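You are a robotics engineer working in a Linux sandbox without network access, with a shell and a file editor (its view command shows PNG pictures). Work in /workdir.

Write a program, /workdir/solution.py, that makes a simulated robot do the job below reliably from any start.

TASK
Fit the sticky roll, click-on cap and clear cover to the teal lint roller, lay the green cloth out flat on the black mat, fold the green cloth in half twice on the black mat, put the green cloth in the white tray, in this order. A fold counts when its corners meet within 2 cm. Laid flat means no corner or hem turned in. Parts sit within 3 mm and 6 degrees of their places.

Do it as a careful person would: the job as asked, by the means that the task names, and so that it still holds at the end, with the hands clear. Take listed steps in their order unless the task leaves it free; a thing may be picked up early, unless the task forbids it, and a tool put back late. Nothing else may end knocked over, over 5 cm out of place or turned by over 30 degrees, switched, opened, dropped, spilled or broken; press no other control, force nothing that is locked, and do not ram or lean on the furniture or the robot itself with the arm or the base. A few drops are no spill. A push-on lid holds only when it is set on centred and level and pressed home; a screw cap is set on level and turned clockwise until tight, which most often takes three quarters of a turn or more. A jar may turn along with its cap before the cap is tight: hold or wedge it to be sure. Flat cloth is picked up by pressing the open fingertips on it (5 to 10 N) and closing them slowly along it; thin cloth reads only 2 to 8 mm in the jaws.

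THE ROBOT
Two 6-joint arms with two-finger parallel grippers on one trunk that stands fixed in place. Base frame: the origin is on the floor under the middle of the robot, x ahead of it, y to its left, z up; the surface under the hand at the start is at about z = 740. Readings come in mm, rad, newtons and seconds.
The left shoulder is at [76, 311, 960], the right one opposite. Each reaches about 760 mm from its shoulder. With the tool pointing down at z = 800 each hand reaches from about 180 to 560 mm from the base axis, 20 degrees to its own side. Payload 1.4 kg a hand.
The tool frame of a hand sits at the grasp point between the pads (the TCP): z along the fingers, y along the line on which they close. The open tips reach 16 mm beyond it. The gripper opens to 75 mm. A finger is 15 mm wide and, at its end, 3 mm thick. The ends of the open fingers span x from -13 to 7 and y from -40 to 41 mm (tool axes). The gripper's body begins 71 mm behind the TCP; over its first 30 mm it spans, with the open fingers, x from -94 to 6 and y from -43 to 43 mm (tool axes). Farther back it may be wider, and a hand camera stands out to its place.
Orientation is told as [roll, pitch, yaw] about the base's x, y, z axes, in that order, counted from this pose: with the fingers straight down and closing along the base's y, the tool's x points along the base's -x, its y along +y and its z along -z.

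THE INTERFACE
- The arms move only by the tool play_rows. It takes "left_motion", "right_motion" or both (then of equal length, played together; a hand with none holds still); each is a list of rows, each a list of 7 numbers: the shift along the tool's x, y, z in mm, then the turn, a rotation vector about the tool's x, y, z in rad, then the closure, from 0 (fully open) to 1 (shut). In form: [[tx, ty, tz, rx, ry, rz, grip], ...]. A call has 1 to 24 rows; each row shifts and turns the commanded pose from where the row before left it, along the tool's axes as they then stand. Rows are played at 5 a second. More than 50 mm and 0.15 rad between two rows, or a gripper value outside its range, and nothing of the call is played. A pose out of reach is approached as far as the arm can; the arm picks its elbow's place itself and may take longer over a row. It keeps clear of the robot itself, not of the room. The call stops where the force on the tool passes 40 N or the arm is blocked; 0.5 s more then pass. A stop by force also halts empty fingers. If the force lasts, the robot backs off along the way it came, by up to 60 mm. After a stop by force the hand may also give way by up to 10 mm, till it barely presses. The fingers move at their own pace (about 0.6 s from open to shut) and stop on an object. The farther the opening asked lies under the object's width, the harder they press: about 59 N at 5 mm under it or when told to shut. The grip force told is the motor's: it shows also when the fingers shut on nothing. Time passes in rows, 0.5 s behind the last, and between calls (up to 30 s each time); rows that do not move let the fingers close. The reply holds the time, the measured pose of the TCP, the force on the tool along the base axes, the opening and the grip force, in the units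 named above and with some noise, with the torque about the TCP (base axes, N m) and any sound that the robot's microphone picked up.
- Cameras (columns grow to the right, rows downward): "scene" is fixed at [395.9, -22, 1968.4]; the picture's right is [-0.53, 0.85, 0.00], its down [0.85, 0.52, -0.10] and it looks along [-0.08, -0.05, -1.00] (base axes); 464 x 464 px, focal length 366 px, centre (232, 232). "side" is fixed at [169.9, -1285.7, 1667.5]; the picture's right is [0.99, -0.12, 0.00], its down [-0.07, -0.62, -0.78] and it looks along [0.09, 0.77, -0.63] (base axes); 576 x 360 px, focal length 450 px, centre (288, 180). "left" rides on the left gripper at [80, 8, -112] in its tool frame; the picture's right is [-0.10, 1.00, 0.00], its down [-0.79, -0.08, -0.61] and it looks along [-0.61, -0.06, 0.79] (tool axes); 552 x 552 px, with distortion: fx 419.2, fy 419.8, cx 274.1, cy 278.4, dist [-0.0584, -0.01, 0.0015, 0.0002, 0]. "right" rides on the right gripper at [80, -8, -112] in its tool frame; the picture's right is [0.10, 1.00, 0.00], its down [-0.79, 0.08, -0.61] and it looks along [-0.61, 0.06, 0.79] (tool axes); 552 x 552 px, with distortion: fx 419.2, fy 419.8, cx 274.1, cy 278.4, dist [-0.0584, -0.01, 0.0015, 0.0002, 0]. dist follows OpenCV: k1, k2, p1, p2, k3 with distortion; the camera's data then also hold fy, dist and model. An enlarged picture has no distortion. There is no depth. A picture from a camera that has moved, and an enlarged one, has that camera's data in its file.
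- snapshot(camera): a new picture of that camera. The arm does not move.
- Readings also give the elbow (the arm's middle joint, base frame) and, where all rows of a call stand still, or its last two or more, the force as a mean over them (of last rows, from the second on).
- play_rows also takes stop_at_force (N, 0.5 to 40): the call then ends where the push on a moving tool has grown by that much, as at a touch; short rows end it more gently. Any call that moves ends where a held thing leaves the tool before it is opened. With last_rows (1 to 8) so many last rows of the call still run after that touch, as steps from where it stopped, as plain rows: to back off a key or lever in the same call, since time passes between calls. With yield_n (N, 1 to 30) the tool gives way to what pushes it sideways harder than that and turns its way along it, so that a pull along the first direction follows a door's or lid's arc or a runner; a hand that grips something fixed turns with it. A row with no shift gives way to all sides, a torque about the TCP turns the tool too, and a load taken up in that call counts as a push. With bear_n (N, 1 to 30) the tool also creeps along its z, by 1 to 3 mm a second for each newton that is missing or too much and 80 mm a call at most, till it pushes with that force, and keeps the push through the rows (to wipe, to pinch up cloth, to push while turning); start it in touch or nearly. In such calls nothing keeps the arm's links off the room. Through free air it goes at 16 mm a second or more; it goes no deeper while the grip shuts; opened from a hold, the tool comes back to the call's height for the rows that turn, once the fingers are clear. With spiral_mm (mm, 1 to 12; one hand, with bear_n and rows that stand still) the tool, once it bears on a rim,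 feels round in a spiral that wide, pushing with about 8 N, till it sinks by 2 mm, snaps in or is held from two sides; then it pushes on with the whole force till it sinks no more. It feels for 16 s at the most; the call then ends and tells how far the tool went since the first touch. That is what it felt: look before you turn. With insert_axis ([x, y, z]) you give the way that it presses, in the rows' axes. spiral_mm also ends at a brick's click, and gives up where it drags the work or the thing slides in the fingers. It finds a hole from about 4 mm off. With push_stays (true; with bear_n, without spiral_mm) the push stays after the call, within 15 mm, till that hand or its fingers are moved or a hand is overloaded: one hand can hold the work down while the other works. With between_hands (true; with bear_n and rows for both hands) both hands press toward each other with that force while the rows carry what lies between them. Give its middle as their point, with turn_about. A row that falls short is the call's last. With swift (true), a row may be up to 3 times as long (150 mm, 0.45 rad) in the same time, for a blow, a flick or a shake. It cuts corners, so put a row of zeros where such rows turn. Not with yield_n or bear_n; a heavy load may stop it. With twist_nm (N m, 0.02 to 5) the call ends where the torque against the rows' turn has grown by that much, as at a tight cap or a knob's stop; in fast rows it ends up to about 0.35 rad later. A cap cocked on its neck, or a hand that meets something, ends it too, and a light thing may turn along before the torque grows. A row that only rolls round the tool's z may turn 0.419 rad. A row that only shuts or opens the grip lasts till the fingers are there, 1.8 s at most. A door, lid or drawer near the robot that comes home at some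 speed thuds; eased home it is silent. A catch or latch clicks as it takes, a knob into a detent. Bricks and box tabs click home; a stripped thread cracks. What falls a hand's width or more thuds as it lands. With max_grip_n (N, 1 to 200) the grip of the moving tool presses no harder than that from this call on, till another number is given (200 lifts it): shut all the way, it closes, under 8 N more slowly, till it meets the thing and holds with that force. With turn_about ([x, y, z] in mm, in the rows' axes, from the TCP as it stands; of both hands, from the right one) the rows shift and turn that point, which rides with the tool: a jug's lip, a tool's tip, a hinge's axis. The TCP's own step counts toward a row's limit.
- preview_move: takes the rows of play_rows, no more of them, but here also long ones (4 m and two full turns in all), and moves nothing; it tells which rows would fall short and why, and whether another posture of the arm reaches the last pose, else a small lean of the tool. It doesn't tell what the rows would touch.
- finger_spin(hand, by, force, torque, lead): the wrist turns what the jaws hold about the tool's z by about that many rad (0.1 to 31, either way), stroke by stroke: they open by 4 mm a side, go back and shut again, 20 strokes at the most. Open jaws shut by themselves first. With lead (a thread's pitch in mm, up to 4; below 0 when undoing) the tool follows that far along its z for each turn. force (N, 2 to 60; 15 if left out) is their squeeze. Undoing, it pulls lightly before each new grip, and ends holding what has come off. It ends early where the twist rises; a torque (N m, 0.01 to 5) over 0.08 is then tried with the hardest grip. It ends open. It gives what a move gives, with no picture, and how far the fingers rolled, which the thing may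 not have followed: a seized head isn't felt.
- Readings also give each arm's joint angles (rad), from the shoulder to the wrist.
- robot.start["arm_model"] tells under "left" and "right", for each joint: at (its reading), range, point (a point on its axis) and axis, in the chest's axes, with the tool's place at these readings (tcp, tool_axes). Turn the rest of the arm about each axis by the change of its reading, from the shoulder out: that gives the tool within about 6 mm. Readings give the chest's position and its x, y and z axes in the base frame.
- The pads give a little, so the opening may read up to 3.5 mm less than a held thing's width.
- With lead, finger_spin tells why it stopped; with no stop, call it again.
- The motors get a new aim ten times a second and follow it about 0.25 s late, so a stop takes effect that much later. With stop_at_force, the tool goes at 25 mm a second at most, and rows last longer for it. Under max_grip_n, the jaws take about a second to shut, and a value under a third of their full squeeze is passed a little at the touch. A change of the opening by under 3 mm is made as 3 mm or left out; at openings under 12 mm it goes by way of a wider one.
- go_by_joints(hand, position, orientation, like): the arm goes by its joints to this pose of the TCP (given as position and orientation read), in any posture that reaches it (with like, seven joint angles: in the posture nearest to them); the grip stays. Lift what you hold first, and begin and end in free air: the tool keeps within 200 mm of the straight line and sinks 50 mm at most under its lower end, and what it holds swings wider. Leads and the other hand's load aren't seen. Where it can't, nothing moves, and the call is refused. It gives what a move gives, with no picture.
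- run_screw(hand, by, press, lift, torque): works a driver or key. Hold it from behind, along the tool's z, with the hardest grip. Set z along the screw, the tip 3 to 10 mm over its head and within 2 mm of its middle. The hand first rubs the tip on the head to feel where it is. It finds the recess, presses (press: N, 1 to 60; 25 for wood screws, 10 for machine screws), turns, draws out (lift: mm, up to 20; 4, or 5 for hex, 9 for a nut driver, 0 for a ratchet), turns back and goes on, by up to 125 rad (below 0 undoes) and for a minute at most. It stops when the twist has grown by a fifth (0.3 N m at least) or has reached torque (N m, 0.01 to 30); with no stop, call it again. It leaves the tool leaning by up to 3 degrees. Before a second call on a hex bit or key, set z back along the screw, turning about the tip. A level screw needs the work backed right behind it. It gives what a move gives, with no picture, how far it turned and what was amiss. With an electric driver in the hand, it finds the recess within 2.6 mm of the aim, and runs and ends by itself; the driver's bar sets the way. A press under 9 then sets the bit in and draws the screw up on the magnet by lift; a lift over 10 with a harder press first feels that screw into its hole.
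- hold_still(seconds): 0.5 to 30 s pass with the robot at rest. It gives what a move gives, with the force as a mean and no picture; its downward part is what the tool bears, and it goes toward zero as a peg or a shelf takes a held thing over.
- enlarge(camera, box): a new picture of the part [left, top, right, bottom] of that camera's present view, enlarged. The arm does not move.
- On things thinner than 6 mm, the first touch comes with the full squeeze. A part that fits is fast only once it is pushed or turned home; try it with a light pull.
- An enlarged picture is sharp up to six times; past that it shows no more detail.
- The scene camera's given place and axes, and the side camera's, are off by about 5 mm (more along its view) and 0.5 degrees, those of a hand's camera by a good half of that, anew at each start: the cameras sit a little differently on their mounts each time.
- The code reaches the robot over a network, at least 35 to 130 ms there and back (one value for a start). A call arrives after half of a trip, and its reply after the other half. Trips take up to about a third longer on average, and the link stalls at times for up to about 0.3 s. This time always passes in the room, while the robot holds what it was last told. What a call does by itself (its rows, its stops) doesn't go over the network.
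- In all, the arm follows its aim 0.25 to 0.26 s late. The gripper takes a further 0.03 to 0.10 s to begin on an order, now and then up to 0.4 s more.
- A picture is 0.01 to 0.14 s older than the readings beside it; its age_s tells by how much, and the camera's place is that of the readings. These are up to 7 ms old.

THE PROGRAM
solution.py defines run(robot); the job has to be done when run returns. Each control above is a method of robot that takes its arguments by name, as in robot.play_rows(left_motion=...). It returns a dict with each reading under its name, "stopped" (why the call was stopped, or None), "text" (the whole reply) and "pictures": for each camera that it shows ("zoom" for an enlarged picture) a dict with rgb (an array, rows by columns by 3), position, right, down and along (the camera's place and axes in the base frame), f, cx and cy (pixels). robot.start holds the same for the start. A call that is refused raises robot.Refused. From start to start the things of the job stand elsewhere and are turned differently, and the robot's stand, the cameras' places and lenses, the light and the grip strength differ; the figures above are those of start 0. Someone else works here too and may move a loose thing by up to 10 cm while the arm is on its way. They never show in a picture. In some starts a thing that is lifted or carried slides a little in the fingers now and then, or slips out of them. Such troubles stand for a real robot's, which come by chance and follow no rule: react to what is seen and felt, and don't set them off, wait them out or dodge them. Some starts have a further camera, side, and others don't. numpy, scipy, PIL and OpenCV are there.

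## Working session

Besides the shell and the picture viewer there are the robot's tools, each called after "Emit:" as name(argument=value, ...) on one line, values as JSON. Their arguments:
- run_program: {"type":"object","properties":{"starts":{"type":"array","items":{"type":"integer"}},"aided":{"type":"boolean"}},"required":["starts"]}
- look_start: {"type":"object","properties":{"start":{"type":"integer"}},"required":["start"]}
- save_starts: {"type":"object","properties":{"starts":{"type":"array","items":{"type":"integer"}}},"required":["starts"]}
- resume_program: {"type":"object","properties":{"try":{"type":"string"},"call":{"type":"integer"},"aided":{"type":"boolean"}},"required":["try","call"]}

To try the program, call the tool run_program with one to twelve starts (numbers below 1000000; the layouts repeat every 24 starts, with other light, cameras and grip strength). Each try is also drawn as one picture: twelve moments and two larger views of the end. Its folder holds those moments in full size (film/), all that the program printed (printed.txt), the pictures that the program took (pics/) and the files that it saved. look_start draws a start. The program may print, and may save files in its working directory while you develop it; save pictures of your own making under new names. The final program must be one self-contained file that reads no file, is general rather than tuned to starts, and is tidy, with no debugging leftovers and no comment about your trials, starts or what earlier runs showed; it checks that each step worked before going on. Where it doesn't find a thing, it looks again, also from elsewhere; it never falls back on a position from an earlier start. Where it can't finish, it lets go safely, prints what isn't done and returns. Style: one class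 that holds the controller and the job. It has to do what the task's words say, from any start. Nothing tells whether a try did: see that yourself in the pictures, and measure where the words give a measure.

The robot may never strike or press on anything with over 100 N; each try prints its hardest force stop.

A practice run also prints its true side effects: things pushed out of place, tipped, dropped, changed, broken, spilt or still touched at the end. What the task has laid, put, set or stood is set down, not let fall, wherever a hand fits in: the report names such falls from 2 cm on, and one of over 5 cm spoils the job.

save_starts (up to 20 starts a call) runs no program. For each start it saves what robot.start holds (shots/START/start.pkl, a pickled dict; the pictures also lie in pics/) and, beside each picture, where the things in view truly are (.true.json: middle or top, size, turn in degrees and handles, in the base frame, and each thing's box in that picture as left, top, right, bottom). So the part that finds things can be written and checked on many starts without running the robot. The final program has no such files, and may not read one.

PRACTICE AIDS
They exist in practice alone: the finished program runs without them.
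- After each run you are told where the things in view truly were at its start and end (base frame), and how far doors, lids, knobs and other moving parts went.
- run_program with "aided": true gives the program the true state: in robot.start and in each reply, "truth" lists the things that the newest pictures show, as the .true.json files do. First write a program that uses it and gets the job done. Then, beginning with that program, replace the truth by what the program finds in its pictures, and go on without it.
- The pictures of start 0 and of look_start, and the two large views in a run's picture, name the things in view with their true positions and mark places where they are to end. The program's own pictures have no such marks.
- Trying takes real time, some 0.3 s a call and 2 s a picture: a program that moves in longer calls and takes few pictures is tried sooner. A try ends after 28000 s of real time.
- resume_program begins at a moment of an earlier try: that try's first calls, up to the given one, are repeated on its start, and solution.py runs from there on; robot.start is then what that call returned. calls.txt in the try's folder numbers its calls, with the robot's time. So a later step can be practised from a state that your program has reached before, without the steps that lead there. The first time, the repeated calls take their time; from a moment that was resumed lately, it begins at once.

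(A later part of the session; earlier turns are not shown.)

```bash
cd /workdir && cat build.sh; cat dev/dbg.py; cat dev/tr_cl.py; cat dev/e12.py; cat dev/e3.py; cat dev/layers.py; ls dev; ls runs | tail -30
```

```text
#!/bin/bash
# usage: build.sh [experiment file [checkpoints...]]
cd /workdir
if [ -n "$1" ]; then cat src/[a-y]_*.py dev/dbg.py "$1" > solution.py; shift
 python3 - "$@" >> solution.py <<'P'
import sys,base64,zlib,pickle
R={}
for f in sys.argv[1:]:
    b=open(f,'rb').read(); C=pickle.loads(b); R[tuple(C['reading']['left_position'])+tuple(C['reading']['right_position'])+(C['reading']['time'],)]=base64.b64encode(zlib.compress(b)); print(f,'resume at call',C['n'],file=sys.stderr)
print('RESUMES=',R)
P
else cat src/[a-z]_*.py > solution.py; fi
python3 -m py_compile solution.py && date


# ---- development only
import pickle, time, traceback
np.set_printoptions(precision=1, suppress=True, linewidth=200)
class Spy:
    def __init__(s, robot): s.r=robot; s.start=robot.start; s.Refused=robot.Refused; s.n=0; s.truth=robot.start.get('truth'); s.T={t['name']:t for t in s.truth or []}
    def __getattr__(s, name):
        def call(**k):
            s.n+=1
            try: r=getattr(s.r,name)(**k)
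            except s.Refused as e: log(f'  #{s.n} {name} REFUSED',e); raise
            for t in r.get('truth') or []: s.T[t['name']]=t
            odd=[l for l in r['text'].split('\n') if not l.startswith(('stops so far','left_','right_','chest','time','taken','left joints allow','right joints allow')) and 'f, cx and cy' not in l]
            if odd: log(f'  #{s.n} {name} t={r.get("time")}:',' | '.join(odd)[:330])
            return r
        return call
def dump(name,x): pickle.dump(x,open(name+'.pkl','wb'))
def slim(v): return {k:x for k,x in v.items()}
def state(j): return {k:v for k,v in j.__dict__.items() if k not in ('robot','reading','lens','view')}
def true_obstacles(j):
    T=j.robot.T; o={}
    for n,r,top in [('teal lint roller',34,925),('sticky roll',24,840),('clear cover',28,860),('click-on cap',21,753),('green cloth',120,810)]:
        if n in T: o[n]=[(*T[n]['centre'][:2],r,top)]
    return o
def checkpoint(j,tag,**extra):
    lens={k:dict(v,rgb=v['rgb'].shape) for k,v in j.lens.items()}
    dump('ck_'+tag,dict(state=state(j),lens=lens,n=j.robot.n,T=j.robot.T,extra=extra,reading={k:v for k,v in j.reading.items() if k!='pictures'})); tag.startswith("see") or log("checkpoint",tag,"at call",j.robot.n)
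def restore(robot):
    import base64,zlib
    r=robot.start; key=min(RESUMES,key=lambda k: np.abs(np.subtract(k,[*r['left_position'],*r['right_position'],r['time']])).sum() if 'left_position' in r else abs(k[-1]-r['time'])); C=pickle.loads(zlib.decompress(base64.b64decode(RESUMES[key]))); j=Job.__new__(Job); j.__dict__.update(C['state']); j.robot=Spy(robot); j.robot.n=C['n']; j.robot.T={**C['T'],**j.robot.T}; j.reading=C['reading']
    j.lens={k:dict(v,rgb=np.zeros(v['rgb'],np.uint8)) for k,v in C['lens'].items()}; j.extra=C['extra']; j.stack=[]; [j.__dict__.setdefault(k,v) for k,v in dict(tray=None,view=None,tried=[],toppled=set(),setbacks=0).items()]; return j
def begin(robot):
    if RESUMES: return restore(robot)
    j=Job(Spy(robot)); j.prepare(); checkpoint(j,'cal'); return j
def mine(j,p):
    m=np.array(j.robot.T['black mat']['top']); return (np.array(p)-m)@turn(2,j.mat[2]).T+[j.mat[0],j.mat[1],740]
NAMES={'roller':'teal lint roller','roll':'sticky roll','cap':'click-on cap','cover':'clear cover','cloth':'green cloth'}
VIEWS=[]; T0=time.time(); LOG=open('log.txt','w')
def log(*a): print(*a,file=LOG,flush=True)
def trace(name,post=None):
    f=getattr(Job,name)
    def g(self,*a,**k):
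        self.stack=getattr(self,'stack',[])+[name]
        try: r=f(self,*a,**k)
        finally: self.stack=self.stack[:-1]
        if post: post(self,r,*a,**k)
        return r
    setattr(Job,name,g)
def keep(j,v,*a):
    if 'calibrate' in j.stack: return
    v['tag']=f"{j.robot.n} {'/'.join(j.stack[-2:])}"; VIEWS.append(dict(v,truth=dict(j.robot.T),held=j.held,hold=j.hold,fitted=list(j.fitted),poses=dict(j.poses),width=j.width('left')))
def say(j,*a): log(f"#{j.robot.n} t={j.reading['time']:.0f} r={time.time()-T0:.0f}",*a)
trace('look',keep); trace('calibrate')
def guarded(f):
    def run(robot):
        j=None
        try: j=begin(robot); f(j)
        except Exception: traceback.print_exc(limit=-3); log(traceback.format_exc())
        if j: dump('data',dict(state=state(j),v=VIEWS))
    return run
def tipof(j,h): return fingertips(j.pose(h))
def ori(j,h): P=j.pose(h); return np.degrees([direction(-P[:3,0]),np.arccos(-P[2,2])]).round().astype(int).tolist()
def ii(x): return np.round(x).astype(int).tolist()
def cl(j):
    t=j.robot.T.get('green cloth')
    return '' if t is None or 'black mat' not in j.robot.T else f"{ii(mine(j,t['own_corners']))} open {t['lies_open']} top {t['top_z']:.0f}"
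def side(j,tag,p,half=60):
    if 'side' not in j.lens: return
    L=j.lens['side']; u=project(dict(pose=camera_pose(L),f=L['f'],centre=np.array([L['cx'],L['cy']])),np.array(p,float))
    u=np.clip(u,[half*1.6,half],[576-half*1.6,360-half]); r=j.robot.enlarge(camera='side',box=[int(u[0]-half*1.6),int(u[1]-half),int(u[0]+half*1.6),int(u[1]+half)]); VIEWS.append(dict(camera='side',rgb=r['pictures']['zoom']['rgb'],tag=f'{j.robot.n} {tag}'))
def save_data(j): dump('data',dict(state=state(j),v=VIEWS))
def seen(j,o):
    VIEWS.pop(-2); c,m=quadrangle(o,j.view); say(j,f'SEE A={area(o)/1e3:.1f} sides {ii(side_lengths(c))} stray {m:.1f}',cl(j)); save_data(j)
    checkpoint(j,'see%d'%j.robot.n)
def pinched(j,r,p,*a,**k):
    say(j,' pinch',j.stack[-1:],[(h[0],j.width(h),ii(tipof(j,h)),ori(j,h)) for h in p],cl(j))
    [v for v in VIEWS if v['camera']=='scene'][-1].setdefault('marks',[]).extend(fingertips(j.pose_at(h,q[0])) for h,q in p.items())
trace('see_cloth',seen); trace('pinch',pinched)
trace('carry',lambda j,r,p,a,b,s: say(j,'  carry',b,[(j.width(h),ii(tipof(j,h))) for h in p],cl(j)) if 'spread' not in j.stack or b in (7,11) else 0)
trace('farthest_cloth',lambda j,r,h,*a: say(j,'  farthest',h,r))
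trace('release',lambda j,r,*a: say(j,' released',cl(j)))
trace('see_tray',lambda j,r: say(j,'tray',j.tray[:2]-j.mat[:2],np.degrees(j.tray[2])))
trace('land',lambda j,r,p,t: say(j,' targets',{h:ii(x) for h,x in t.items()}))

for n in ('draw_out','lay_out'): trace(n)
trace('spread',lambda j,r: (say(j,'FLAT',ii(r)),checkpoint(j,'flat',c=r)))
trace('first_fold',lambda j,r,*a: (say(j,'FOLD1',ii(side_lengths(r))),checkpoint(j,'f1',c=r)))
trace('second_fold',lambda j,r,*a: (say(j,'FOLD2',ii(side_lengths(r))),checkpoint(j,'f2',c=r)))
trace('stow',lambda j,r,*a: say(j,'STOWED'))
def glimpse(j,tag):
    j.robot.enlarge(camera='scene',box=[0,0,464,464]); say(j,'   '+tag,cl(j))
trace('set_grips',lambda j,r,*a,**k: say(j,'   opened',cl(j)) if j.stack[-1:]==['smooth_out'] else 0)
trace('smooth_out',lambda j,r,*a: say(j,' smoothed',cl(j))); trace('pat',lambda j,r,*a: say(j,' patted',cl(j)))
trace('see_folded',lambda j,r,*a: log('   gaps',np.array(r[1])))
MEETING=60.0
def close_ups(j,c,yaw):
    # oblique looks at the corner bundle with the right hand
    if j.watch('right',np.append(c,TABLE+10.0)):
        j.stack.append('closeup'); j.look('right',around(c,45.0,0.0,30.0)); j.stack.pop()
trace('see_folded',lambda j,r,*a: VIEWS[-1].update(folded=(r,a,list(j.stack))))
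@guarded
def run(j):
    if not RESUMES: j.assemble(); checkpoint(j,'asm')
    for k in range(5):
        c=j.spread()
        try: j.stow(j.second_fold(j.first_fold(c)))
        except SETBACKS as s: print('Trying again:',str(s)[:60])
        save_data(j)
    j.park()
def close_up(j,c):
    side(j,'s',[*c.mean(0),745],40)
@guarded
def run(j):
    c,_=quadrangle(j.see_cloth(),j.view)
    try: c=j.first_fold(c)
    except Trouble as t: log(t); c,_=quadrangle(j.see_cloth(),j.view,(3,5,12,5))
    close_up(j,c)
    try: c=j.second_fold(c)
    except Trouble as t: log(t); c,_=quadrangle(j.see_cloth(),j.view,(4,5,16,16))
    close_up(j,c)
import sys,glob,re,ast,numpy as np,itertools
np.set_printoptions(precision=1,suppress=True,linewidth=200)
def cycles(pats):
  for f in sorted(sum([glob.glob('/workdir/runs/'+p+'/log.txt') for p in pats],[])):
    cur=None; last=None
    for l in open(f):
        m=re.search(r'(\[\[[-\d, \[\]]+\]\]) open',l); c=np.array(ast.literal_eval(m.group(1)),float) if m else None
        if ' FLAT ' in l or ("pinch ['first_fold']" in l and cur is None):
            if cur: yield cur
            d=last[:,:2]-last[:,:2].mean(0); o=[np.argmax(d@w) for w in ([-1,-1],[1,-1],[1,1],[-1,1])]  # LR UR UL LL
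            cur=dict(run=f[14:-8],n=l.split()[0],flat=last[o]); st='f1'; 
        if c is not None: last=c
        if cur is None: continue
        m=re.search(r"pinch \['(\w+)'\]",l)
        if m: st={'first_fold':'f1','second_fold':'f2','stow':'st'}.get(m.group(1))
        if st is None or '!!' in l: yield cur; cur=None; continue
        if c is not None:
            w=l.split()[3]; w=w+l.split()[4] if w=='carry' else w; cur.setdefault(st+'.'+w,c[o]); cur.setdefault('L'+st+'.'+w,l)
        if l.startswith('   gaps'): cur[st+'.gaps']=[float(x) for x in re.findall(r'\d+\.\d*',l)]
    if cur: yield cur
def sp(c,k=2): return max(np.linalg.norm((a-b)[:k]) for a,b in itertools.combinations(c,2))
if __name__=='__main__':
    R=list(cycles(sys.argv[1:])); 
    for r in R:
        if 'f1.SEE' not in r: continue
        a=r['f1.SEE']; s=f"{r['run'][4:]:8}{r['n']:6} F1 UR-LR {str((a[1]-a[0])[:2].astype(int)):10} UL-LL {str((a[2]-a[3])[:2].astype(int)):10}"
        for k in ('f2.SEE','st.released','st.SEE'):
            if k in r: c=r[k]; d=(c[1:]-c[0]).astype(int); s+=f" | x{d[:,0].tolist()} y{d[:,1].tolist()}".replace(', ',' ').ljust(31)+f"{sp(c):3.0f}/{sp(c,3):2.0f}"
        print(s)
    def stat(name,X): X=np.array(X); print(name,len(X),'median',np.median(X,0).ravel(),' mad',1.48*np.median(np.abs(X-np.median(X,0)),0).ravel())
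    stat('F1 UR-LR,UL-LL',[(r['f1.SEE'][[1,2]]-r['f1.SEE'][[0,3]])[:,:2] for r in R if 'f1.SEE' in r])
    for k in ('f2.pinch','f2.carry5','f2.smoothed','f2.SEE','st.pinch','st.carry4','st.carry8','st.released','st.SEE'):
        stat(k+' UR-LR, UL-LL, LL-LR',[(r[k][[1,2,3]]-r[k][[0,3,0]]) for r in R if k in r and 'f1.SEE' in r]) if any(k in r for r in R) else 0
    stat('f2-f1 change',[((r['f2.SEE']-r['f1.SEE'])[[1,2]]-(r['f2.SEE']-r['f1.SEE'])[[0,3]])[:,:2]*[[1,1],[1,0]] for r in R if 'f2.SEE' in r and 'f1.SEE' in r])
    stat('st-f2 change rel LR',[((r['st.SEE']-r['f2.SEE'])[1:]-(r['st.SEE']-r['f2.SEE'])[0])[:,:2] for r in R if 'st.SEE' in r and 'f2.SEE' in r])
acts.py
bak1
brief.sh
cache
cal1.py
cal2.py
cal3.py
cal4.py
cal5.py
cal6.npy
cal6.py
cal7.py
chro.py
cl_view.py
clk.py
clkit.py
const.py
dbg.py
det.pkl
det.py
det2.py
det3.py
dry.py
e1.py
e10.py
e11.py
e12.py
e2.py
e3.py
e4.py
e5.py
e6.py
e7.py
e8.py
e9.py
exp_a.py
exp_asm1.py
exp_c.py
exp_cal.py
exp_cal2.py
exp_cl1.py
exp_cl2.py
exp_data.py
exp_id.py
exp_trim.py
exp_zone.py
fallen.py
fdata.py
feat.py
final_v1.py
final_v2.py
fing.py
fit1.py
folds.py
foldset.py
foldview.py
gaps.py
hem.py
hem2.py
id.py
kin.py
ksim.py
lag.py
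layers.py
m0.png
m1.png
mkset.py
mont.py
o1.py
o2.py
off.py
old_e_cloth.py
ov.py
pol.py
seq.py
set.pkl
stow.py
sv.py
t.png
t1.png
tile.py
tr.py
tr_asm.py
tr_cl.py
u.py
wall.py
x.py
047_start7
048_start0
049_start10
050_start7
051_start1
051_start11
051_start13
051_start2
051_start4
051_start6
052_start0
053_start1000
053_start1001
053_start1002
053_start1003
053_start1004
053_start1005
054_start1005
055_start1005
056_start1005
057_start1005
058_start1002
059_start1002
060_start1002
061_start0
061_start14
061_start18
061_start19
061_start21
061_start5
```

```bash
cd /workdir && python3 dev/layers.py '061*'; ls runs/061_start0; cat runs/061_start0/log.txt | tail -60 | cut -c1-260
```

```text
start0  #214   F1 UR-LR [1 2]      UL-LL [-2 -5]    | x[0 5 3] y[2 0 8]             9/16 | x[-1 1 0] y[-3 -8 0]          8/14 | x[-2 1 -3] y[-2 -7 1]         9/10
start0  #351   F1 UR-LR [  1 -10]  UL-LL [-25 -13]  | x[-2 1 26] y[-11 -14 -9]     28/30 | x[1 4 18] y[-17 -24 -19]     26/30 | x[0 3 19] y[-18 -26 -20]     28/29
start0  #500   F1 UR-LR [-1 -5]    UL-LL [-5 -8]    | x[-2 3 10] y[-3 -15 -5]      15/16 | x[4 7 3] y[-7 -14 -1]        16/17 | x[4 7 2] y[-7 -13 -1]        15/16
start0  #673   F1 UR-LR [-2 -3]    UL-LL [ 3 -7]    | x[-5 -4 0] y[-3 -4 4]         9/14 | x[0 2 2] y[-3 -6 4]          10/17 | x[1 2 1] y[-3 -7 4]          11/13
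start0  #940   F1 UR-LR [-3 -2]    UL-LL [-1 -5]    | x[-3 2 -4] y[-2 -4 15]       20/20 | x[-13 -9 -14] y[2 2 18]      23/29 | x[-13 -10 -16] y[3 1 20]     26/28
start14 #228   F1 UR-LR [ 6 -4]    UL-LL [ 0 -8]    | x[7 3 1] y[-4 -4 4]          10/13 | x[2 -3 -6] y[-3 -2 6]        12/16 | x[2 -3 -10] y[-2 -2 9]       16/18
start14 #353   F1 UR-LR [11 -5]    UL-LL [ 0 -9]    | x[11 2 1] y[-4 -1 4]         13/14 | x[12 0 -4] y[-1 -3 6]        17/22 | x[17 3 -3] y[-6 -4 6]        23/24
start14 #565   F1 UR-LR [ 3 -3]    UL-LL [  3 -10]  | x[3 0 1] y[-2 4 6]            8/15 | x[4 0 -8] y[-1 4 9]          16/28 | x[2 -4 -11] y[-1 5 10]       17/18
start14 #803   F1 UR-LR [ 4 -2]    UL-LL [ 3 -6]    | x[4 -4 -12] y[-1 -2 8]       18/18 | x[0 -7 -14] y[1 -3 8]        16/30 | x[-4 -11 -20] y[3 0 14]      24/26
start14 #940   F1 UR-LR [1 4]      UL-LL [ 11 -11]  | x[0 19 11] y[4 -15 0]        27/27 | x[-14 0 -10] y[11 -8 5]      24/24 | x[-14 3 -10] y[12 -10 5]     28/28
start18 #247   F1 UR-LR [ 4 -1]    UL-LL [ 6 -6]    | x[2 13 3] y[1 -3 12]         18/18 | x[-9 -2 -17] y[5 2 18]       25/28 | x[-10 -3 -21] y[5 2 21]      30/30
start18 #363   F1 UR-LR [ 0 -2]    UL-LL [ -2 -15]  | x[0 -4 9] y[-2 0 8]          15/17 | x[1 -3 5] y[2 8 14]          15/33 | x[0 -4 4] y[2 7 12]          13/19
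start18 #543   F1 UR-LR [-4 -4]    UL-LL [ 0 -4]    | x[-5 0 1] y[-3 -10 -3]       10/14 | x[-7 -7 -3] y[-1 -17 -13]    18/28 | x[-6 -4 -2] y[0 -16 -14]     16/20
start18 #753   F1 UR-LR [-11  -4]  UL-LL [-19 -17]  | x[-12 -9 6] y[-4 -17 -11]    19/22 | x[-3 -4 -2] y[-11 -16 -6]    16/21 | x[-2 -3 -2] y[-11 -16 -6]    16/17
start18 #918   F1 UR-LR [ 8 -7]    UL-LL [-4 -9]    | x[8 6 9] y[-7 -22 -14]       23/23 | x[-2 -18 -18] y[-4 -10 1]    21/22 | x[0 -17 -19] y[-5 -9 2]      20/20
start19 #344   F1 UR-LR [0 2]      UL-LL [-1 -4]    | x[0 6 3] y[2 -19 -14]        22/22 | x[0 3 -7] y[2 -13 -8]        15/28 | x[0 2 -6] y[2 -16 -10]       18/18
start19 #479   F1 UR-LR [18  2]    UL-LL [ 3 -6]    | x[7 -1 -4] y[-3 -29 -25]     29/29 | x[7 -7 -10] y[-3 -21 -17]    23/24 | x[8 -6 -11] y[-4 -21 -17]    23/23
start21 #303   F1 UR-LR [-3 -2]    UL-LL [ 0 -5]    | x[-3 1 -1] y[-3 -4 3]         7/11 | x[-1 4 -4] y[-7 -8 2]        13/20 | x[-1 3 -5] y[-7 -9 3]        14/15
start21 #470   F1 UR-LR [ 1 -5]    UL-LL [-2 -3]    | x[2 -10 -14] y[-4 -9 2]      17/19
start21 #594   F1 UR-LR [ 0 -4]    UL-LL [-1 -1]    | x[-2 18 11] y[4 -19 3]       30/31 | x[5 15 11] y[-5 -14 8]       22/28 | x[6 16 9] y[-6 -16 6]        23/24
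start21 #771   F1 UR-LR [-10  -4]  UL-LL [-34 -13] 
start21 #934   F1 UR-LR [-1 -4]    UL-LL [-25  -7]  | x[0 6 20] y[-6 -18 -8]       22/25 | x[-9 -10 -3] y[-2 -8 6]      16/16 | x[-9 -9 -4] y[-2 -8 6]       15/16
start5  #246   F1 UR-LR [0 1]      UL-LL [ 4 -3]    | x[0 12 4] y[1 -2 12]         16/16 | x[-5 2 2] y[6 -3 7]          11/31 | x[0 7 6] y[4 -6 5]           12/29
start5  #538   F1 UR-LR [ 4 -3]    UL-LL [-2 -4]    | x[3 6 4] y[-3 -8 -1]         10/14 | x[14 14 17] y[-15 -19 -14]   24/29 | x[12 12 16] y[-16 -21 -15]   24/25
start5  #768   F1 UR-LR [-1  5]    UL-LL [ 8 -2]    | x[-2 19 6] y[8 -14 14]       31/31 | x[7 19 6] y[9 -10 17]        30/31 | x[8 20 5] y[3 -14 16]        34/34
start5  #904   F1 UR-LR [ 3 -1]    UL-LL [ 4 -5]    | x[3 8 1] y[-1 -4 6]          12/12 | x[13 15 11] y[-16 -17 -8]    23/25 | x[13 15 9] y[-17 -18 -8]     23/24
start5  #1225  F1 UR-LR [ 6 -7]    UL-LL [-26 -12]  | x[4 1 26] y[-7 -5 -1]        26/30 | x[4 -3 18] y[-6 -2 6]        22/23 | x[5 -4 17] y[-6 -1 6]        22/22
F1 UR-LR,UL-LL 27 median [ 1. -3. -1. -6.]  mad [4.4 3.  5.9 3. ]
f2.pinch UR-LR, UL-LL, LL-LR 26 median [  1.   -2.5   5.  -10.5  -2.   11.   28.5 304.    0. ]  mad [ 3.7  2.2  3.  11.1  3.7  6.7 17.   7.4  4.4]
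f2.carry5 UR-LR, UL-LL, LL-LR 26 median [  0.5  -3.    5.  -15.   -6.5  12.5  24.5  85.5  17.5]  mad [ 3.7  3.   3.  10.4  5.2  5.2 15.5 11.8  8.9]
f2.smoothed UR-LR, UL-LL, LL-LR 26 median [ 0.  -2.5  3.5  1.5 -8.5 -4.   3.5  3.  12.5]  mad [4.4 2.2 2.2 6.7 4.4 3.  5.2 8.9 2.2]
f2.SEE UR-LR, UL-LL, LL-LR 26 median [ 0. -3.  3.  2. -8. -5.  3.  3. 12.]  mad [4.4 2.2 1.5 7.4 3.7 3.  5.2 7.4 3. ]
st.pinch UR-LR, UL-LL, LL-LR 25 median [  0.   0.   5.  -2. -10.  -5.   3.   6.  21.]  mad [3.  3.  5.9 7.4 5.9 5.9 7.4 7.4 8.9]
st.carry4 UR-LR, UL-LL, LL-LR 25 median [ 0. -1.  7. -1. -9. -4. -1.  7. 21.]  mad [7.4 3.  7.4 5.9 5.9 5.9 7.4 7.4 8.9]
st.carry8 UR-LR, UL-LL, LL-LR 25 median [  1.  -1.   8.  -1. -10.  -5.   4.   6.  23.]  mad [ 4.4  4.4  7.4  7.4  4.4  5.9  5.9  4.4 11.8]
st.released UR-LR, UL-LL, LL-LR 25 median [  0.  -3.   6.   3. -10.  -5.  -3.   5.  18.]  mad [ 5.9  5.9  5.9  7.4  4.4  5.9 10.4  7.4  8.9]
st.SEE UR-LR, UL-LL, LL-LR 25 median [  0.  -2.   3.   5. -11.  -5.  -3.   5.   9.]  mad [ 5.9  5.9  1.5  5.9  5.9  3.  11.8  8.9  3. ]
f2-f1 change 26 median [-0.5  0.   2.5  0. ]  mad [0.7 0.7 3.7 0. ]
st-f2 change rel LR 25 median [ 0.  0. -4.  2. -7.  4.]  mad [8.9 5.9 7.4 7.4 5.9 4.4]
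calls.txt
ck_asm.pkl
ck_cal.pkl
ck_cap.pkl
ck_cover.pkl
ck_f1.pkl
ck_f2.pkl
ck_flat.pkl
ck_roll.pkl
ck_see1010.pkl
ck_see182.pkl
ck_see196.pkl
ck_see214.pkl
ck_see235.pkl
ck_see257.pkl
ck_see281.pkl
ck_see283.pkl
ck_see297.pkl
ck_see315.pkl
ck_see333.pkl
ck_see351.pkl
ck_see373.pkl
ck_see397.pkl
ck_see421.pkl
ck_see423.pkl
ck_see437.pkl
ck_see450.pkl
ck_see464.pkl
ck_see482.pkl
ck_see500.pkl
ck_see523.pkl
ck_see545.pkl
ck_see569.pkl
ck_see571.pkl
ck_see582.pkl
ck_see595.pkl
ck_see606.pkl
ck_see617.pkl
ck_see628.pkl
ck_see642.pkl
ck_see655.pkl
ck_see673.pkl
ck_see695.pkl
ck_see718.pkl
ck_see742.pkl
ck_see744.pkl
ck_see758.pkl
ck_see772.pkl
ck_see787.pkl
ck_see805.pkl
ck_see823.pkl
ck_see834.pkl
ck_see848.pkl
ck_see862.pkl
ck_see876.pkl
ck_see890.pkl
ck_see904.pkl
ck_see922.pkl
ck_see940.pkl
ck_see963.pkl
ck_see986.pkl
ck_see_s113.pkl
ck_see_s143.pkl
ck_see_s5.pkl
ck_see_s59.pkl
ck_see_s75.pkl
data.pkl
film
film.png
log.txt
pics
printed.txt
solution.py
#859 t=1673 r=2555  released [[383, -163, 742], [377, -85, 756], [421, 198, 758], [404, -101, 750]] open 0.33 top 780
#862 t=1677 r=2559 SEE A=31.2 sides [370, 144, 341, 43] stray 55.2 [[383, -163, 742], [377, -85, 756], [421, 198, 758], [404, -101, 750]] open 0.33 top 780
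#869 t=1692 r=2574  pinch ['draw_out'] [('l', 3.4, [407, -127, 741], [-53, 16])] [[418, -143, 742], [382, -91, 765], [419, 197, 759], [411, -105, 752]] open 0.31 top 780
#871 t=1702 r=2597   carry 7 [(3.0, [399, 162, 750])] [[414, 148, 749], [327, 29, 742], [361, -84, 742], [286, 121, 742]] open 0.32 top 779
#873 t=1705 r=2602  released [[405, 212, 759], [327, 29, 742], [361, -85, 742], [286, 120, 742]] open 0.35 top 779
#876 t=1709 r=2606 SEE A=33.4 sides [304, 77, 312, 148] stray 27.7 [[405, 212, 759], [327, 29, 742], [361, -85, 742], [286, 120, 742]] open 0.35 top 779
#883 t=1722 r=2623  pinch ['draw_out'] [('l', 3.4, [404, -82, 741], [-48, 8])] [[405, 204, 754], [330, 21, 742], [379, -80, 741], [290, 111, 742]] open 0.32 top 779
#885 t=1733 r=2646   carry 7 [(3.0, [396, 163, 746])] [[329, -76, 742], [431, -13, 755], [464, 135, 742], [353, -100, 762]] open 0.32 top 771
#887 t=1740 r=2661  released [[329, -76, 742], [431, -14, 757], [469, 141, 743], [354, -101, 762]] open 0.33 top 770
#890 t=1745 r=2665 SEE A=31.8 sides [290, 160, 331, 82] stray 60.0 [[329, -76, 742], [431, -14, 757], [469, 141, 743], [354, -101, 762]] open 0.33 top 770
#897 t=1758 r=2683  pinch ['draw_out'] [('l', 1.5, [369, -70, 743], [-50, 5])] [[340, -68, 742], [426, -20, 755], [471, 141, 745], [360, -96, 747]] open 0.33 top 770
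#899 t=1768 r=2705   carry 7 [(1.5, [399, 170, 744])] [[462, -105, 742], [440, 64, 742], [537, -24, 745], [410, 178, 742]] open 0.36 top 790
#901 t=1771 r=2711  released [[466, -108, 742], [439, 62, 742], [539, -23, 744], [406, 177, 742]] open 0.36 top 788
#904 t=1776 r=2715 SEE A=35.4 sides [51, 355, 240, 254] stray 88.0 [[466, -108, 742], [439, 62, 742], [539, -23, 744], [406, 177, 742]] open 0.36 top 788
#911 t=1791 r=2733  pinch ['lay_out'] [('l', 4.2, [416, 102, 741], [-53, 25]), ('r', 3.0, [517, -21, 740], [110, 26])] [[468, -109, 742], [440, 61, 741], [510, -30, 756], [434, 160, 742]] open 0.33 top 789
#914 t=1804 r=2764   carry 11 [(2.7, [295, -57, 753]), (2.7, [298, -202, 750])] [[345, -77, 742], [561, -239, 742], [300, -207, 764], [335, -55, 795]] open 0.5 top 795
#915 t=1805 r=2767    opened [[347, -77, 742], [561, -239, 742], [287, -197, 764], [347, -54, 794]] open 0.5 top 794
#918 t=1810 r=2775  smoothed [[347, -77, 742], [561, -239, 742], [246, -224, 743], [259, 30, 748]] open 0.6 top 781
#922 t=1816 r=2780 SEE A=58.5 sides [271, 315, 116, 326] stray 17.0 [[347, -77, 742], [561, -239, 742], [246, -224, 743], [259, 30, 748]] open 0.6 top 781
#929 t=1832 r=2799  pinch ['lay_out'] [('l', 3.4, [264, -215, 740], [42, 10]), ('r', 2.7, [539, -231, 738], [118, 5])] [[347, -77, 742], [558, -242, 742], [248, -225, 754], [255, 26, 746]] open 0.54 top 783
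#933 t=1846 r=2832   carry 11 [(3.0, [290, 2, 745]), (2.3, [290, -280, 746])] [[578, -293, 742], [283, -287, 742], [282, 17, 752], [576, 27, 742]] open 0.9 top 765
#934 t=1847 r=2834    opened [[578, -292, 742], [262, -285, 742], [268, 26, 744], [578, 26, 742]] open 1.0 top 749
#937 t=1852 r=2841  smoothed [[578, -292, 742], [261, -285, 743], [267, 26, 743], [578, 26, 742]] open 1.0 top 748
#940 t=1857 r=2846 SEE A=99.1 sides [311, 318, 318, 313] stray 5.3 [[578, -292, 742], [261, -285, 743], [267, 26, 743], [578, 26, 742]] open 1.0 top 748
#940 t=1857 r=2846 FLAT [[268, 21], [265, -289], [582, -293], [581, 25]]
checkpoint flat at call 940
#947 t=1871 r=2862  pinch ['first_fold'] [('l', 2.7, [562, 10, 740], [-89, 38]), ('r', 3.0, [555, -278, 737], [90, 4])] [[555, -293, 745], [266, -286, 743], [276, 32, 743], [560, 21, 742]] open 0.97 top 757
#948 t=1875 r=2874   carry 4 [(2.7, [332, 10, 794]), (3.0, [334, -272, 797])] [[335, -287, 802], [279, -290, 743], [276, 28, 743], [332, 21, 798]] open 0.5 top 811
#949 t=1875 r=2875   farthest left [275.   26.3]
#950 t=1875 r=2876   farthest right [ 279.2 -289.6]
#951 t=1878 r=2882   carry 5 [(2.7, [307, 7, 754]), (3.0, [313, -278, 751])] [[314, -293, 756], [276, -287, 744], [272, 27, 743], [309, 19, 759]] open 0.5 top 772
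#955 t=1881 r=2892  targets {'left': [303, 11], 'right': [312, -281]}
#956 t=1882 r=2895    opened [[299, -283, 785], [276, -288, 743], [269, 26, 743], [281, 20, 770]] open 0.5 top 785
#959 t=1887 r=2902  smoothed [[271, -290, 750], [274, -288, 743], [268, 27, 743], [267, 22, 753]] open 0.5 top 763
#963 t=1893 r=2907 SEE A=48.7 sides [314, 154, 322, 153] stray 4.5 [[271, -290, 750], [274, -288, 743], [268, 27, 743], [267, 22, 753]] open 0.5 top 763
   gaps [3.9 2.1]
#963 t=1893 r=2907 FOLD1 [313, 153, 320, 152]
checkpoint f1 at call 963
#969 t=1906 r=2926  pinch ['second_fold'] [('r', 6.1, [335, -11, 740], [1, 7])] [[271, -279, 750], [274, -277, 743], [295, 29, 745], [283, 29, 750]] open 0.46 top 769
#970 t=1910 r=2938   carry 4 [(5.3, [341, -198, 794])] [[271, -277, 751], [274, -276, 743], [297, -158, 798], [280, -166, 807]] open 0.27 top 823
#971 t=1910 r=2939   farthest right [ 345.1 -277.6]
#972 t=1912 r=2946   carry 5 [(5.3, [341, -221, 757])] [[271, -278, 750], [274, -276, 743], [287, -189, 762], [275, -198, 776]] open 0.27 top 786
#973 t=1913 r=2949  targets {'right': [343, -222]}
#974 t=1919 r=2964    opened [[271, -278, 750], [274, -276, 743], [272, -252, 775], [278, -260, 788]] open 0.27 top 795
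#977 t=1924 r=2974  smoothed [[270, -278, 749], [273, -276, 743], [270, -260, 755], [275, -279, 753]] open 0.27 top 779
#983 t=1934 r=2986  patted [[270, -278, 748], [273, -276, 743], [269, -261, 755], [275, -280, 752]] open 0.27 top 779
#986 t=1938 r=2991 SEE A=25.7 sides [164, 159, 157, 162] stray 4.7 [[270, -278, 748], [273, -276, 743], [269, -261, 755], [275, -280, 752]] open 0.27 top 779
   gaps [ 4.9 18. ]
#986 t=1938 r=2992 FOLD2 [164, 158, 157, 162]
checkpoint f2 at call 986
#988 t=1938 r=3000 tray [ -91.4 -377.5] 0.0
#994 t=1957 r=3022  pinch ['stow'] [('r', 8.7, [287, -265, 737], [46, 3])] [[270, -278, 758], [274, -278, 755], [279, -269, 767], [278, -281, 765]] open 0.2 top 780
#996 t=1964 r=3045   carry 4 [(8.4, [447, -504, 989])] [[427, -515, 1006], [432, -516, 1004], [435, -506, 1015], [434, -519, 1014]] open 0.14 top 1031
#997 t=1968 r=3060   carry 8 [(8.4, [322, -644, 758])] [[304, -656, 778], [308, -657, 775], [313, -648, 786], [312, -660, 784]] open 0.19 top 800
#999 t=1971 r=3067  released [[302, -665, 757], [315, -667, 746], [301, -649, 764], [306, -665, 761]] open 0.25 top 778
#1005 t=1979 r=3079  patted [[300, -667, 751], [313, -670, 746], [297, -650, 757], [303, -669, 755]] open 0.25 top 778
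#1008 t=1983 r=3090 tray [ -91.4 -379.5] 0.0
#1010 t=1983 r=3092 SEE A=24.7 sides [161, 153, 159, 158] stray 5.3 [[300, -667, 751], [313, -670, 746], [297, -650, 757], [303, -669, 755]] open 0.25 top 778
   gaps [ 5.1 15.8]
#1010 t=1983 r=3093 STOWED
```

```bash
cd /workdir && for f in e4 e5 e6 e7 e8 e9 e10 e11; do echo "== $f"; head -c 1500 dev/$f.py; done; echo; cat dev/stow.py | head -30; grep -n "def stow" -A28 dev/old_e_cloth.py | head -60; ls runs/*/ck_f2.pkl runs/*/ck_f1.pkl runs/*/ck_flat.pkl
```

```text
== e4
def TC(j): return mine(j,j.robot.T['green cloth']['own_corners'])
def trial(j,h,p,inward,slope,force,opening=40,mode='',tilt=8):
    def at(s,q=p): return tip_pose(np.append(q,742),Rotation.from_rotvec(np.cross(UP,np.append(-inward*s,0))).as_matrix()@tool_pose(np.zeros(3),0.,deg(tilt))[:3,:3])
    pose=at(slope)
    c0=TC(j)[:,:2]; mine_=np.argsort(c0@inward)[:2]; j.set_grips([h],[opening],max_grip_n=200); j.touch_down({h:pose},force); t0=tipof(j,h)
    if mode=='slow': j.set_grips([h],np.linspace(opening,14,int((opening-14)/3.2)+1)[1:])
    if mode=='roll':
        ws=np.linspace(opening,14,7)[1:]; path=j.joints_for(h,np.array([at(min(.35,slope*opening/w)) for w in ws]))
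        j.play({h:j.motor_aims(h,path,-force*UP)},{h:1-ws/75})
    j.set_grips([h],[0.],max_grip_n=50); w=j.width(h); t1=tipof(j,h); c1=TC(j)[:,:2]
    j.follow({h:j.line_path(h,[shifted(pose,np.append(25*inward,60))])},100.); w2=j.width(h); z=TC(j)[mine_,2]-740
    j.follow({h:j.line_path(h,[shifted(pose,np.append(12*inward,6))])},100.)
    j.set_grips([h],[opening]); j.follow({h:j.line_path(h,[shifted(pose,45*UP)])},120.)
    return f"w {w} {w2} z {ii(z)} hand {(t1-t0)[:2]@inward:.0f} drag {ii(((c1-c0)@inward)[np.argsort(c0@inward)])}"
@guarded
def run(j):
    c,_=quadrangle(j.see_cloth(),j.view)
    try: c=j.first_fold(c)
    except Trouble as t: log(t)
    V=[(75,24,3,''),(56,40,0,''),(44,14,3.5,'slow'),(44,14,3.5,'roll'),(60,22,3,''),(75,50,0,''),(44,8,10,'')]
    for k in range(14):
        opening,ins== e5
def rd(j,r,*a,**k):
    h='left'; say(j,'   play',r,'tip',tipof(j,h),'goal',fingertips(j.goal_pose(h)),ori(j,h),'roll %.1f'%np.degrees(j.pose(h)[2,1]),'w',j.width(h),'F',j.force(h),'aim',np.round(j.aim[h],2).tolist())
    if j.stack[-1:]==['press'] or j.stack[-2:]==['pinch','set_grips']: j.look(h); side(j,'p',tipof(j,h),25)
trace('press'); trace('play',rd)
@guarded
def run(j):
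    try: j.draw_out(j.see_cloth(),False)
    except Trouble as t: log(t); j.put_cloth_down()
== e6
def drop_on_way(j,name,pose,speed,frac):
    path=j.route('left',j.joints_for('left',pose),20.0,())
    play=j.play
    def dropping(aims,grips=None,**k):
        n=len(aims['left']); at=max(1,int(frac*n)); P=j.pose_at('left',aims['left'][at])@np.linalg.inv(j.hold)
        j.dropped=(P[:3,3],at,n)
        m=min(n,at+3)
        return play({'left':aims['left'][:m]},{'left':[1.0]*at+[1-(GRIPS[name][0]+14)/75]*(m-at)})
    j.play=dropping
    try: j.follow({'left':path},speed)
    finally: del j.play
    j.goal['left']=j.true_joints('left'); j.take_up('left')
    j.held=None; j.load['left']=np.zeros((0,4)); j.robot.hold_still(seconds=3)
    j.set_grip('left',75,max_grip_n=200)
    j.glide('left',backed(j.goal_pose('left'),60))
    j.obstacles['x']=[(550.,300.,900.,TABLE+75)]
    j.park(); j.stack=['dropped',name]
    for off in ([90,480],[0,0]): j.look('scene',around(j.mat[:2]+off,310.,0.,100.))
    j.robot.enlarge(camera='scene',box=[0,0,464,464])
    t=j.robot.T[NAMES[name]]; c=mine(j,t['centre'])
    log('DROP',name,speed,'from',ii(j.dropped[0]),j.dropped[1:],'to',ii(c),'tilt',t['tilt'],'moved',ii(np.linalg.norm(c[:2]-j.dropped[0][:2])),'radial',ii(np.linalg.norm(c[:2]-[60,300])),[(n,j.robot.T[NAMES[n]]['tilt']) for n in PROFILES])
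    j.look('scene',around(c,110.,0.,60.))
    try:
        if j.watch('left',c): j.look('left')
    except Trouble as e: log(e)
    del j.obstacles['x']; j.obstacles['fallen '+name]=[(c[0],c[1],part_height(name)/2+15,TABLE+70 if t['tilt']>20 else T== e7
def run(robot):
    j=Job(Spy(robot)); j.stack=['pics']
    j.obstacles = {"unseen": [(550.0, 0.0, 900.0, TABLE + 195.0)]}
    for hand in HANDS: j.take_up(hand)
    j.park(); j.mat=j.find_mat(j.look('scene'))
    for off in ([90,480],[0,0]): j.look('scene',around(j.mat[:2]+off,310.,0.,100.))
    t=j.robot.T.get('clear cover')
    if t: j.look('scene',around(mine(j,t['centre']),50.,0.,120.))
    save_data(j)
== e8
# drop parts on purpose while they are carried, then let the program recover
def dropping_carry(j,pose):
    name=j.held
    if name not in j.todrop: return CARRY(j,pose)
    j.todrop.remove(name)
    path=j.route('left',j.joints_for('left',pose@j.hold),20.0,())
    play=j.play; frac=j.drng.uniform(.4,.8)
    def dropping(aims,grips=None,**k):
        n=len(aims['left']); at=max(1,int(frac*n)); m=min(n,at+3)
        log('DROP',name,'from',(j.pose_at('left',aims['left'][at])@np.linalg.inv(j.hold))[:3,3])
        return play({'left':aims['left'][:m]},{'left':[1.0]*at+[1-(GRIPS[name][0]+14)/75]*(m-at)})
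    j.play=dropping
    try: j.follow({"left":path},300.0)
    finally: del j.play
    j.goal['left']=j.true_joints('left'); j.take_up('left'); j.set_grip('left',0,rows=8); j.check_held()
CARRY=Job.carry_part; Job.carry_part=dropping_carry
@guarded
def run(j):
    j.drng=np.random.default_rng(int(abs(j.mat[0])*1000)); j.todrop=['roll','cap','cover']+['roller']*(j.drng.random()<.5)
    j.assemble(); j.park(); print('assembled')
== e9
@guarded
def run(j):
    j.poses={k:p for k,p in j.poses.items() if upright(p)}
    j.assemble(); j.park(); print('assembled')
== e10
# lay parts over on purpose, forget about them, then let the program recover
@guarded
def run(j):
    rng=np.random.default_rng(int(abs(j.mat[0])*1000)); j.survey()
    which=['roller','cap'] if j.mat[1]>-80 else ['roll','cover']
    for name in which:
      try:
        if name=='cap':
            j.wrong_way_round=lambda v,n,p: j.poses[n][:3,2]@p[:3,2]<0 if n in j.poses else False
            j.note('cap',settled('cap',turned_over('cap',j.poses['cap'])))
            for _ in range(3):
                if not upright(j.poses['cap']): j.move('cap')
            del j.wrong_way_round
        else:
            tilts=deg(np.array([60.,65,70])); H=j.holds(name,tilts); sp,m=j.ways(name,j.poses[name]@SPINS,H)
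            if m.max()==0: log('no way',name); continue
            j.take(name,SPINS[sp[m.argmax()]]@H[m.argmax()])
            j.attitudes=lambda n,place: [resting(n,place,LYING[n],rng.uniform(-np.pi,np.pi,1)) for _ in range(30)]
            j.set_down(); del j.attitudes
        j.poses.pop(name)
      except Trouble as e: log('setup trouble',e); j.withdraw()
    log('SETUP DONE'); checkpoint(j,'setup')
    j.assemble(); j.park(); print('assembled')
== e11
_play=Job.play
STOPS=[]
def play(j,aims,grips=None,**o):
    a0={h:j.aim[h].copy() for h in aims}
    _pr=j.robot.r.play_rows
    r=_play(j,aims,grips,**o)
    if r:
        np.set_printoptions(precision=2)
        log('STOP',r)
        for h in aims:
            P=np.vstack([a0[h],aims[h]])
            for q in P: log('  ',h,q,forward(h,q)[:3,3].round())
        STOPS.append(r)
        if len(STOPS)>=2: raise KeyError
    return r
Job.play=play
_tu=Job.take_up
def take_up(j,h):
    log('READ',j.reading['text'][:1500]); _tu(j,h)
Job.take_up=take_up
@guarded
def run(j):
    j.assemble()

import sys,glob,re,ast,numpy as np
for f in sorted(sum([glob.glob('/workdir/runs/'+p+'/log.txt') for p in sys.argv[1:]],[])):
    L=open(f).read().split('\n'); ks=[k for k,l in enumerate(L) if "pinch ['stow']" in l]
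    for k in ks:
        rows=[[l for l in L[:k] if ' SEE ' in l][-1]]+[l for l in L[k:k+12] if 'open' in l][:6]
        C=[np.array(ast.literal_eval(re.search(r'(\[\[[-\d, \[\]]+\]\]) open',l).group(1)),float) for l in rows]; o=np.argsort(C[0][:,2]); print(f[14:-8],re.search(r"\('r', [\d.]+",L[k]).group(0))
        R=np.array([[1,1],[-1,1]])/2**.5
        for l,c in zip(rows,C):
            c=c[o]; d=(c[:,:2]-c[:,:2].mean(0))@R.T
            if 'carry' in l or 'SEE' in l and l is not rows[0]: continue
            print('   ',l.split()[3][:7].ljust(8),'inward',d[:,0].round().astype(int),'across',d[:,1].round().astype(int),'z',(c[:,2]-740).astype(int))
runs/021_start0/ck_flat.pkl
runs/022_start0/ck_flat.pkl
runs/023_start0/ck_f1.pkl
runs/023_start0/ck_flat.pkl
runs/024_start0/ck_f1.pkl
runs/025_start0/ck_f2.pkl
runs/028_start1/ck_f1.pkl
runs/028_start1/ck_f2.pkl
runs/028_start1/ck_flat.pkl
runs/028_start5/ck_f1.pkl
runs/028_start5/ck_f2.pkl
runs/028_start5/ck_flat.pkl
runs/030_start1/ck_f1.pkl
runs/031_start1/ck_f1.pkl
runs/032_start1/ck_f1.pkl
runs/033_start1/ck_f1.pkl
runs/033_start1/ck_f2.pkl
runs/034_start12/ck_f1.pkl
runs/034_start12/ck_f2.pkl
runs/034_start12/ck_flat.pkl
runs/034_start23/ck_f1.pkl
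runs/034_start23/ck_f2.pkl
runs/034_start23/ck_flat.pkl
runs/034_start6/ck_f1.pkl
runs/034_start6/ck_f2.pkl
runs/034_start6/ck_flat.pkl
runs/034_start9/ck_flat.pkl
runs/035_start23/ck_f1.pkl
runs/035_start23/ck_f2.pkl
runs/036_start23/ck_f1.pkl
runs/036_start23/ck_f2.pkl
runs/037_start1/ck_f1.pkl
runs/037_start1/ck_f2.pkl
runs/039_start1/ck_f1.pkl
runs/039_start1/ck_f2.pkl
runs/040_start50/ck_f1.pkl
runs/040_start50/ck_f2.pkl
runs/040_start50/ck_flat.pkl
runs/040_start51/ck_f1.pkl
runs/040_start51/ck_f2.pkl
runs/040_start51/ck_flat.pkl
runs/040_start55/ck_f1.pkl
runs/040_start55/ck_f2.pkl
runs/040_start55/ck_flat.pkl
runs/040_start59/ck_f1.pkl
runs/040_start59/ck_f2.pkl
runs/040_start59/ck_flat.pkl
runs/040_start61/ck_f1.pkl
runs/040_start61/ck_f2.pkl
runs/040_start61/ck_flat.pkl
runs/040_start62/ck_f1.pkl
runs/040_start62/ck_f2.pkl
runs/040_start62/ck_flat.pkl
runs/061_start0/ck_f1.pkl
runs/061_start0/ck_f2.pkl
runs/061_start0/ck_flat.pkl
runs/061_start14/ck_f1.pkl
runs/061_start14/ck_f2.pkl
runs/061_start14/ck_flat.pkl
runs/061_start18/ck_f1.pkl
runs/061_start18/ck_f2.pkl
runs/061_start18/ck_flat.pkl
runs/061_start19/ck_f1.pkl
runs/061_start19/ck_f2.pkl
runs/061_start19/ck_flat.pkl
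runs/061_start21/ck_f1.pkl
runs/061_start21/ck_f2.pkl
runs/061_start21/ck_flat.pkl
runs/061_start5/ck_f1.pkl
runs/061_start5/ck_f2.pkl
runs/061_start5/ck_flat.pkl
```

```bash
cd /workdir && for d in runs/0[2-5]*; do if grep -q "def stow" $d/solution.py 2>/dev/null; then echo $d $(grep -A1 "def stow" $d/solution.py | tail -1 | cut -c1-130); fi; done | awk '{k=$0; $1=""; if($0!=p) print k; p=$0}'; cat dev/u.py | head -40
```

```text
runs/025_start0 h='right'; c=np.vstack(box(o)); c=o[snap(o,c)]; u=unit(c[2]-c[1]); a=c[1]+u*d*1.4; T=j.mat[:2]+[-90,-380]; D=np.linalg.norm(a-
runs/026_start0 h='right'; c=np.vstack(box(o)); c=o[snap(o,c)]; u=unit(c[0]+c[2]-c[1]-c[3]); e0=c[1]+(c[3]-c[1])*frac
runs/027_start0 h='right'; c=np.vstack(box(o)); u=unit(c[0]+c[2]-c[1]-c[3]); w=unit(c[2]+c[3]-c[0]-c[1]); g=unit(u+w)
runs/028_start1 """Take the folded cloth where its four corners lie, and lay it into the tray.
import json, numpy as np, cv2, glob
np.set_printoptions(precision=2,suppress=True,linewidth=170)
def load(f):
    f=f.replace('.png','').replace('.json','')
    p=json.load(open(f+'.json')); p={k:(np.array(v) if isinstance(v,list) else v) for k,v in p.items()}
    p['rgb']=cv2.imread(f+'.png')[...,::-1].copy(); return p
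def proj(p,X):
    X=np.asarray(X,float)-p['position']
    z=X@p['along']; x=X@p['right']/z; y=X@p['down']/z
    if 'dist' in p:
        k1,k2,p1,p2,k3=p['dist']; r2=x*x+y*y; d=1+k1*r2+k2*r2*r2
        x,y=x*d+2*p1*x*y+p2*(r2+2*x*x),y*d+p1*(r2+2*y*y)+2*p2*x*y
    return np.stack([p['cx']+p['f']*x,p['cy']+p.get('fy',p['f'])*y],-1)
def dots(im,uv,c=(255,0,0)):
    for u,v in uv:
        if 0<=u<im.shape[1] and 0<=v<im.shape[0]: im[int(v),int(u)]=c
def save(f,im): cv2.imwrite(f,np.ascontiguousarray(im[...,::-1]))
def tile(f,ims,cols):
    H=max(i.shape[0] for i in ims);W=max(i.shape[1] for i in ims); rows=(len(ims)+cols-1)//cols
    M=np.zeros((rows*H,cols*W,3),np.uint8)
    for k,i in enumerate(ims):
        if i.ndim==2: i=np.dstack([i]*3)
        r,c=divmod(k,cols); M[r*H:r*H+i.shape[0],c*W:c*W+i.shape[1]]=i
    save(f,M)
def truth(s):
    T={}
    for f in glob.glob(f'/workdir/shots/{s}/pics/*.true.json'):
        for t in json.load(open(f))['things']: T[t['name']]=t
    return T
def rect(c,sx,sy,z,n=300):
    t=np.linspace(-1,1,n); o=np.ones(n)
    P=np.vstack([np.c_[t,o],np.c_[t,-o],np.c_[o,t],np.c_[-o,t]])*[sx/2,sy/2]+c[:2]
    return np.c_[P,np.full(len(P),z)]
def circ(c,r,z,n=120):
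    a=np.linspace(0,2*np.pi,n); return np.c_[c[0]+r*np.cos(a),c[1]+r*np.sin(a),np.full(n,z)]
```

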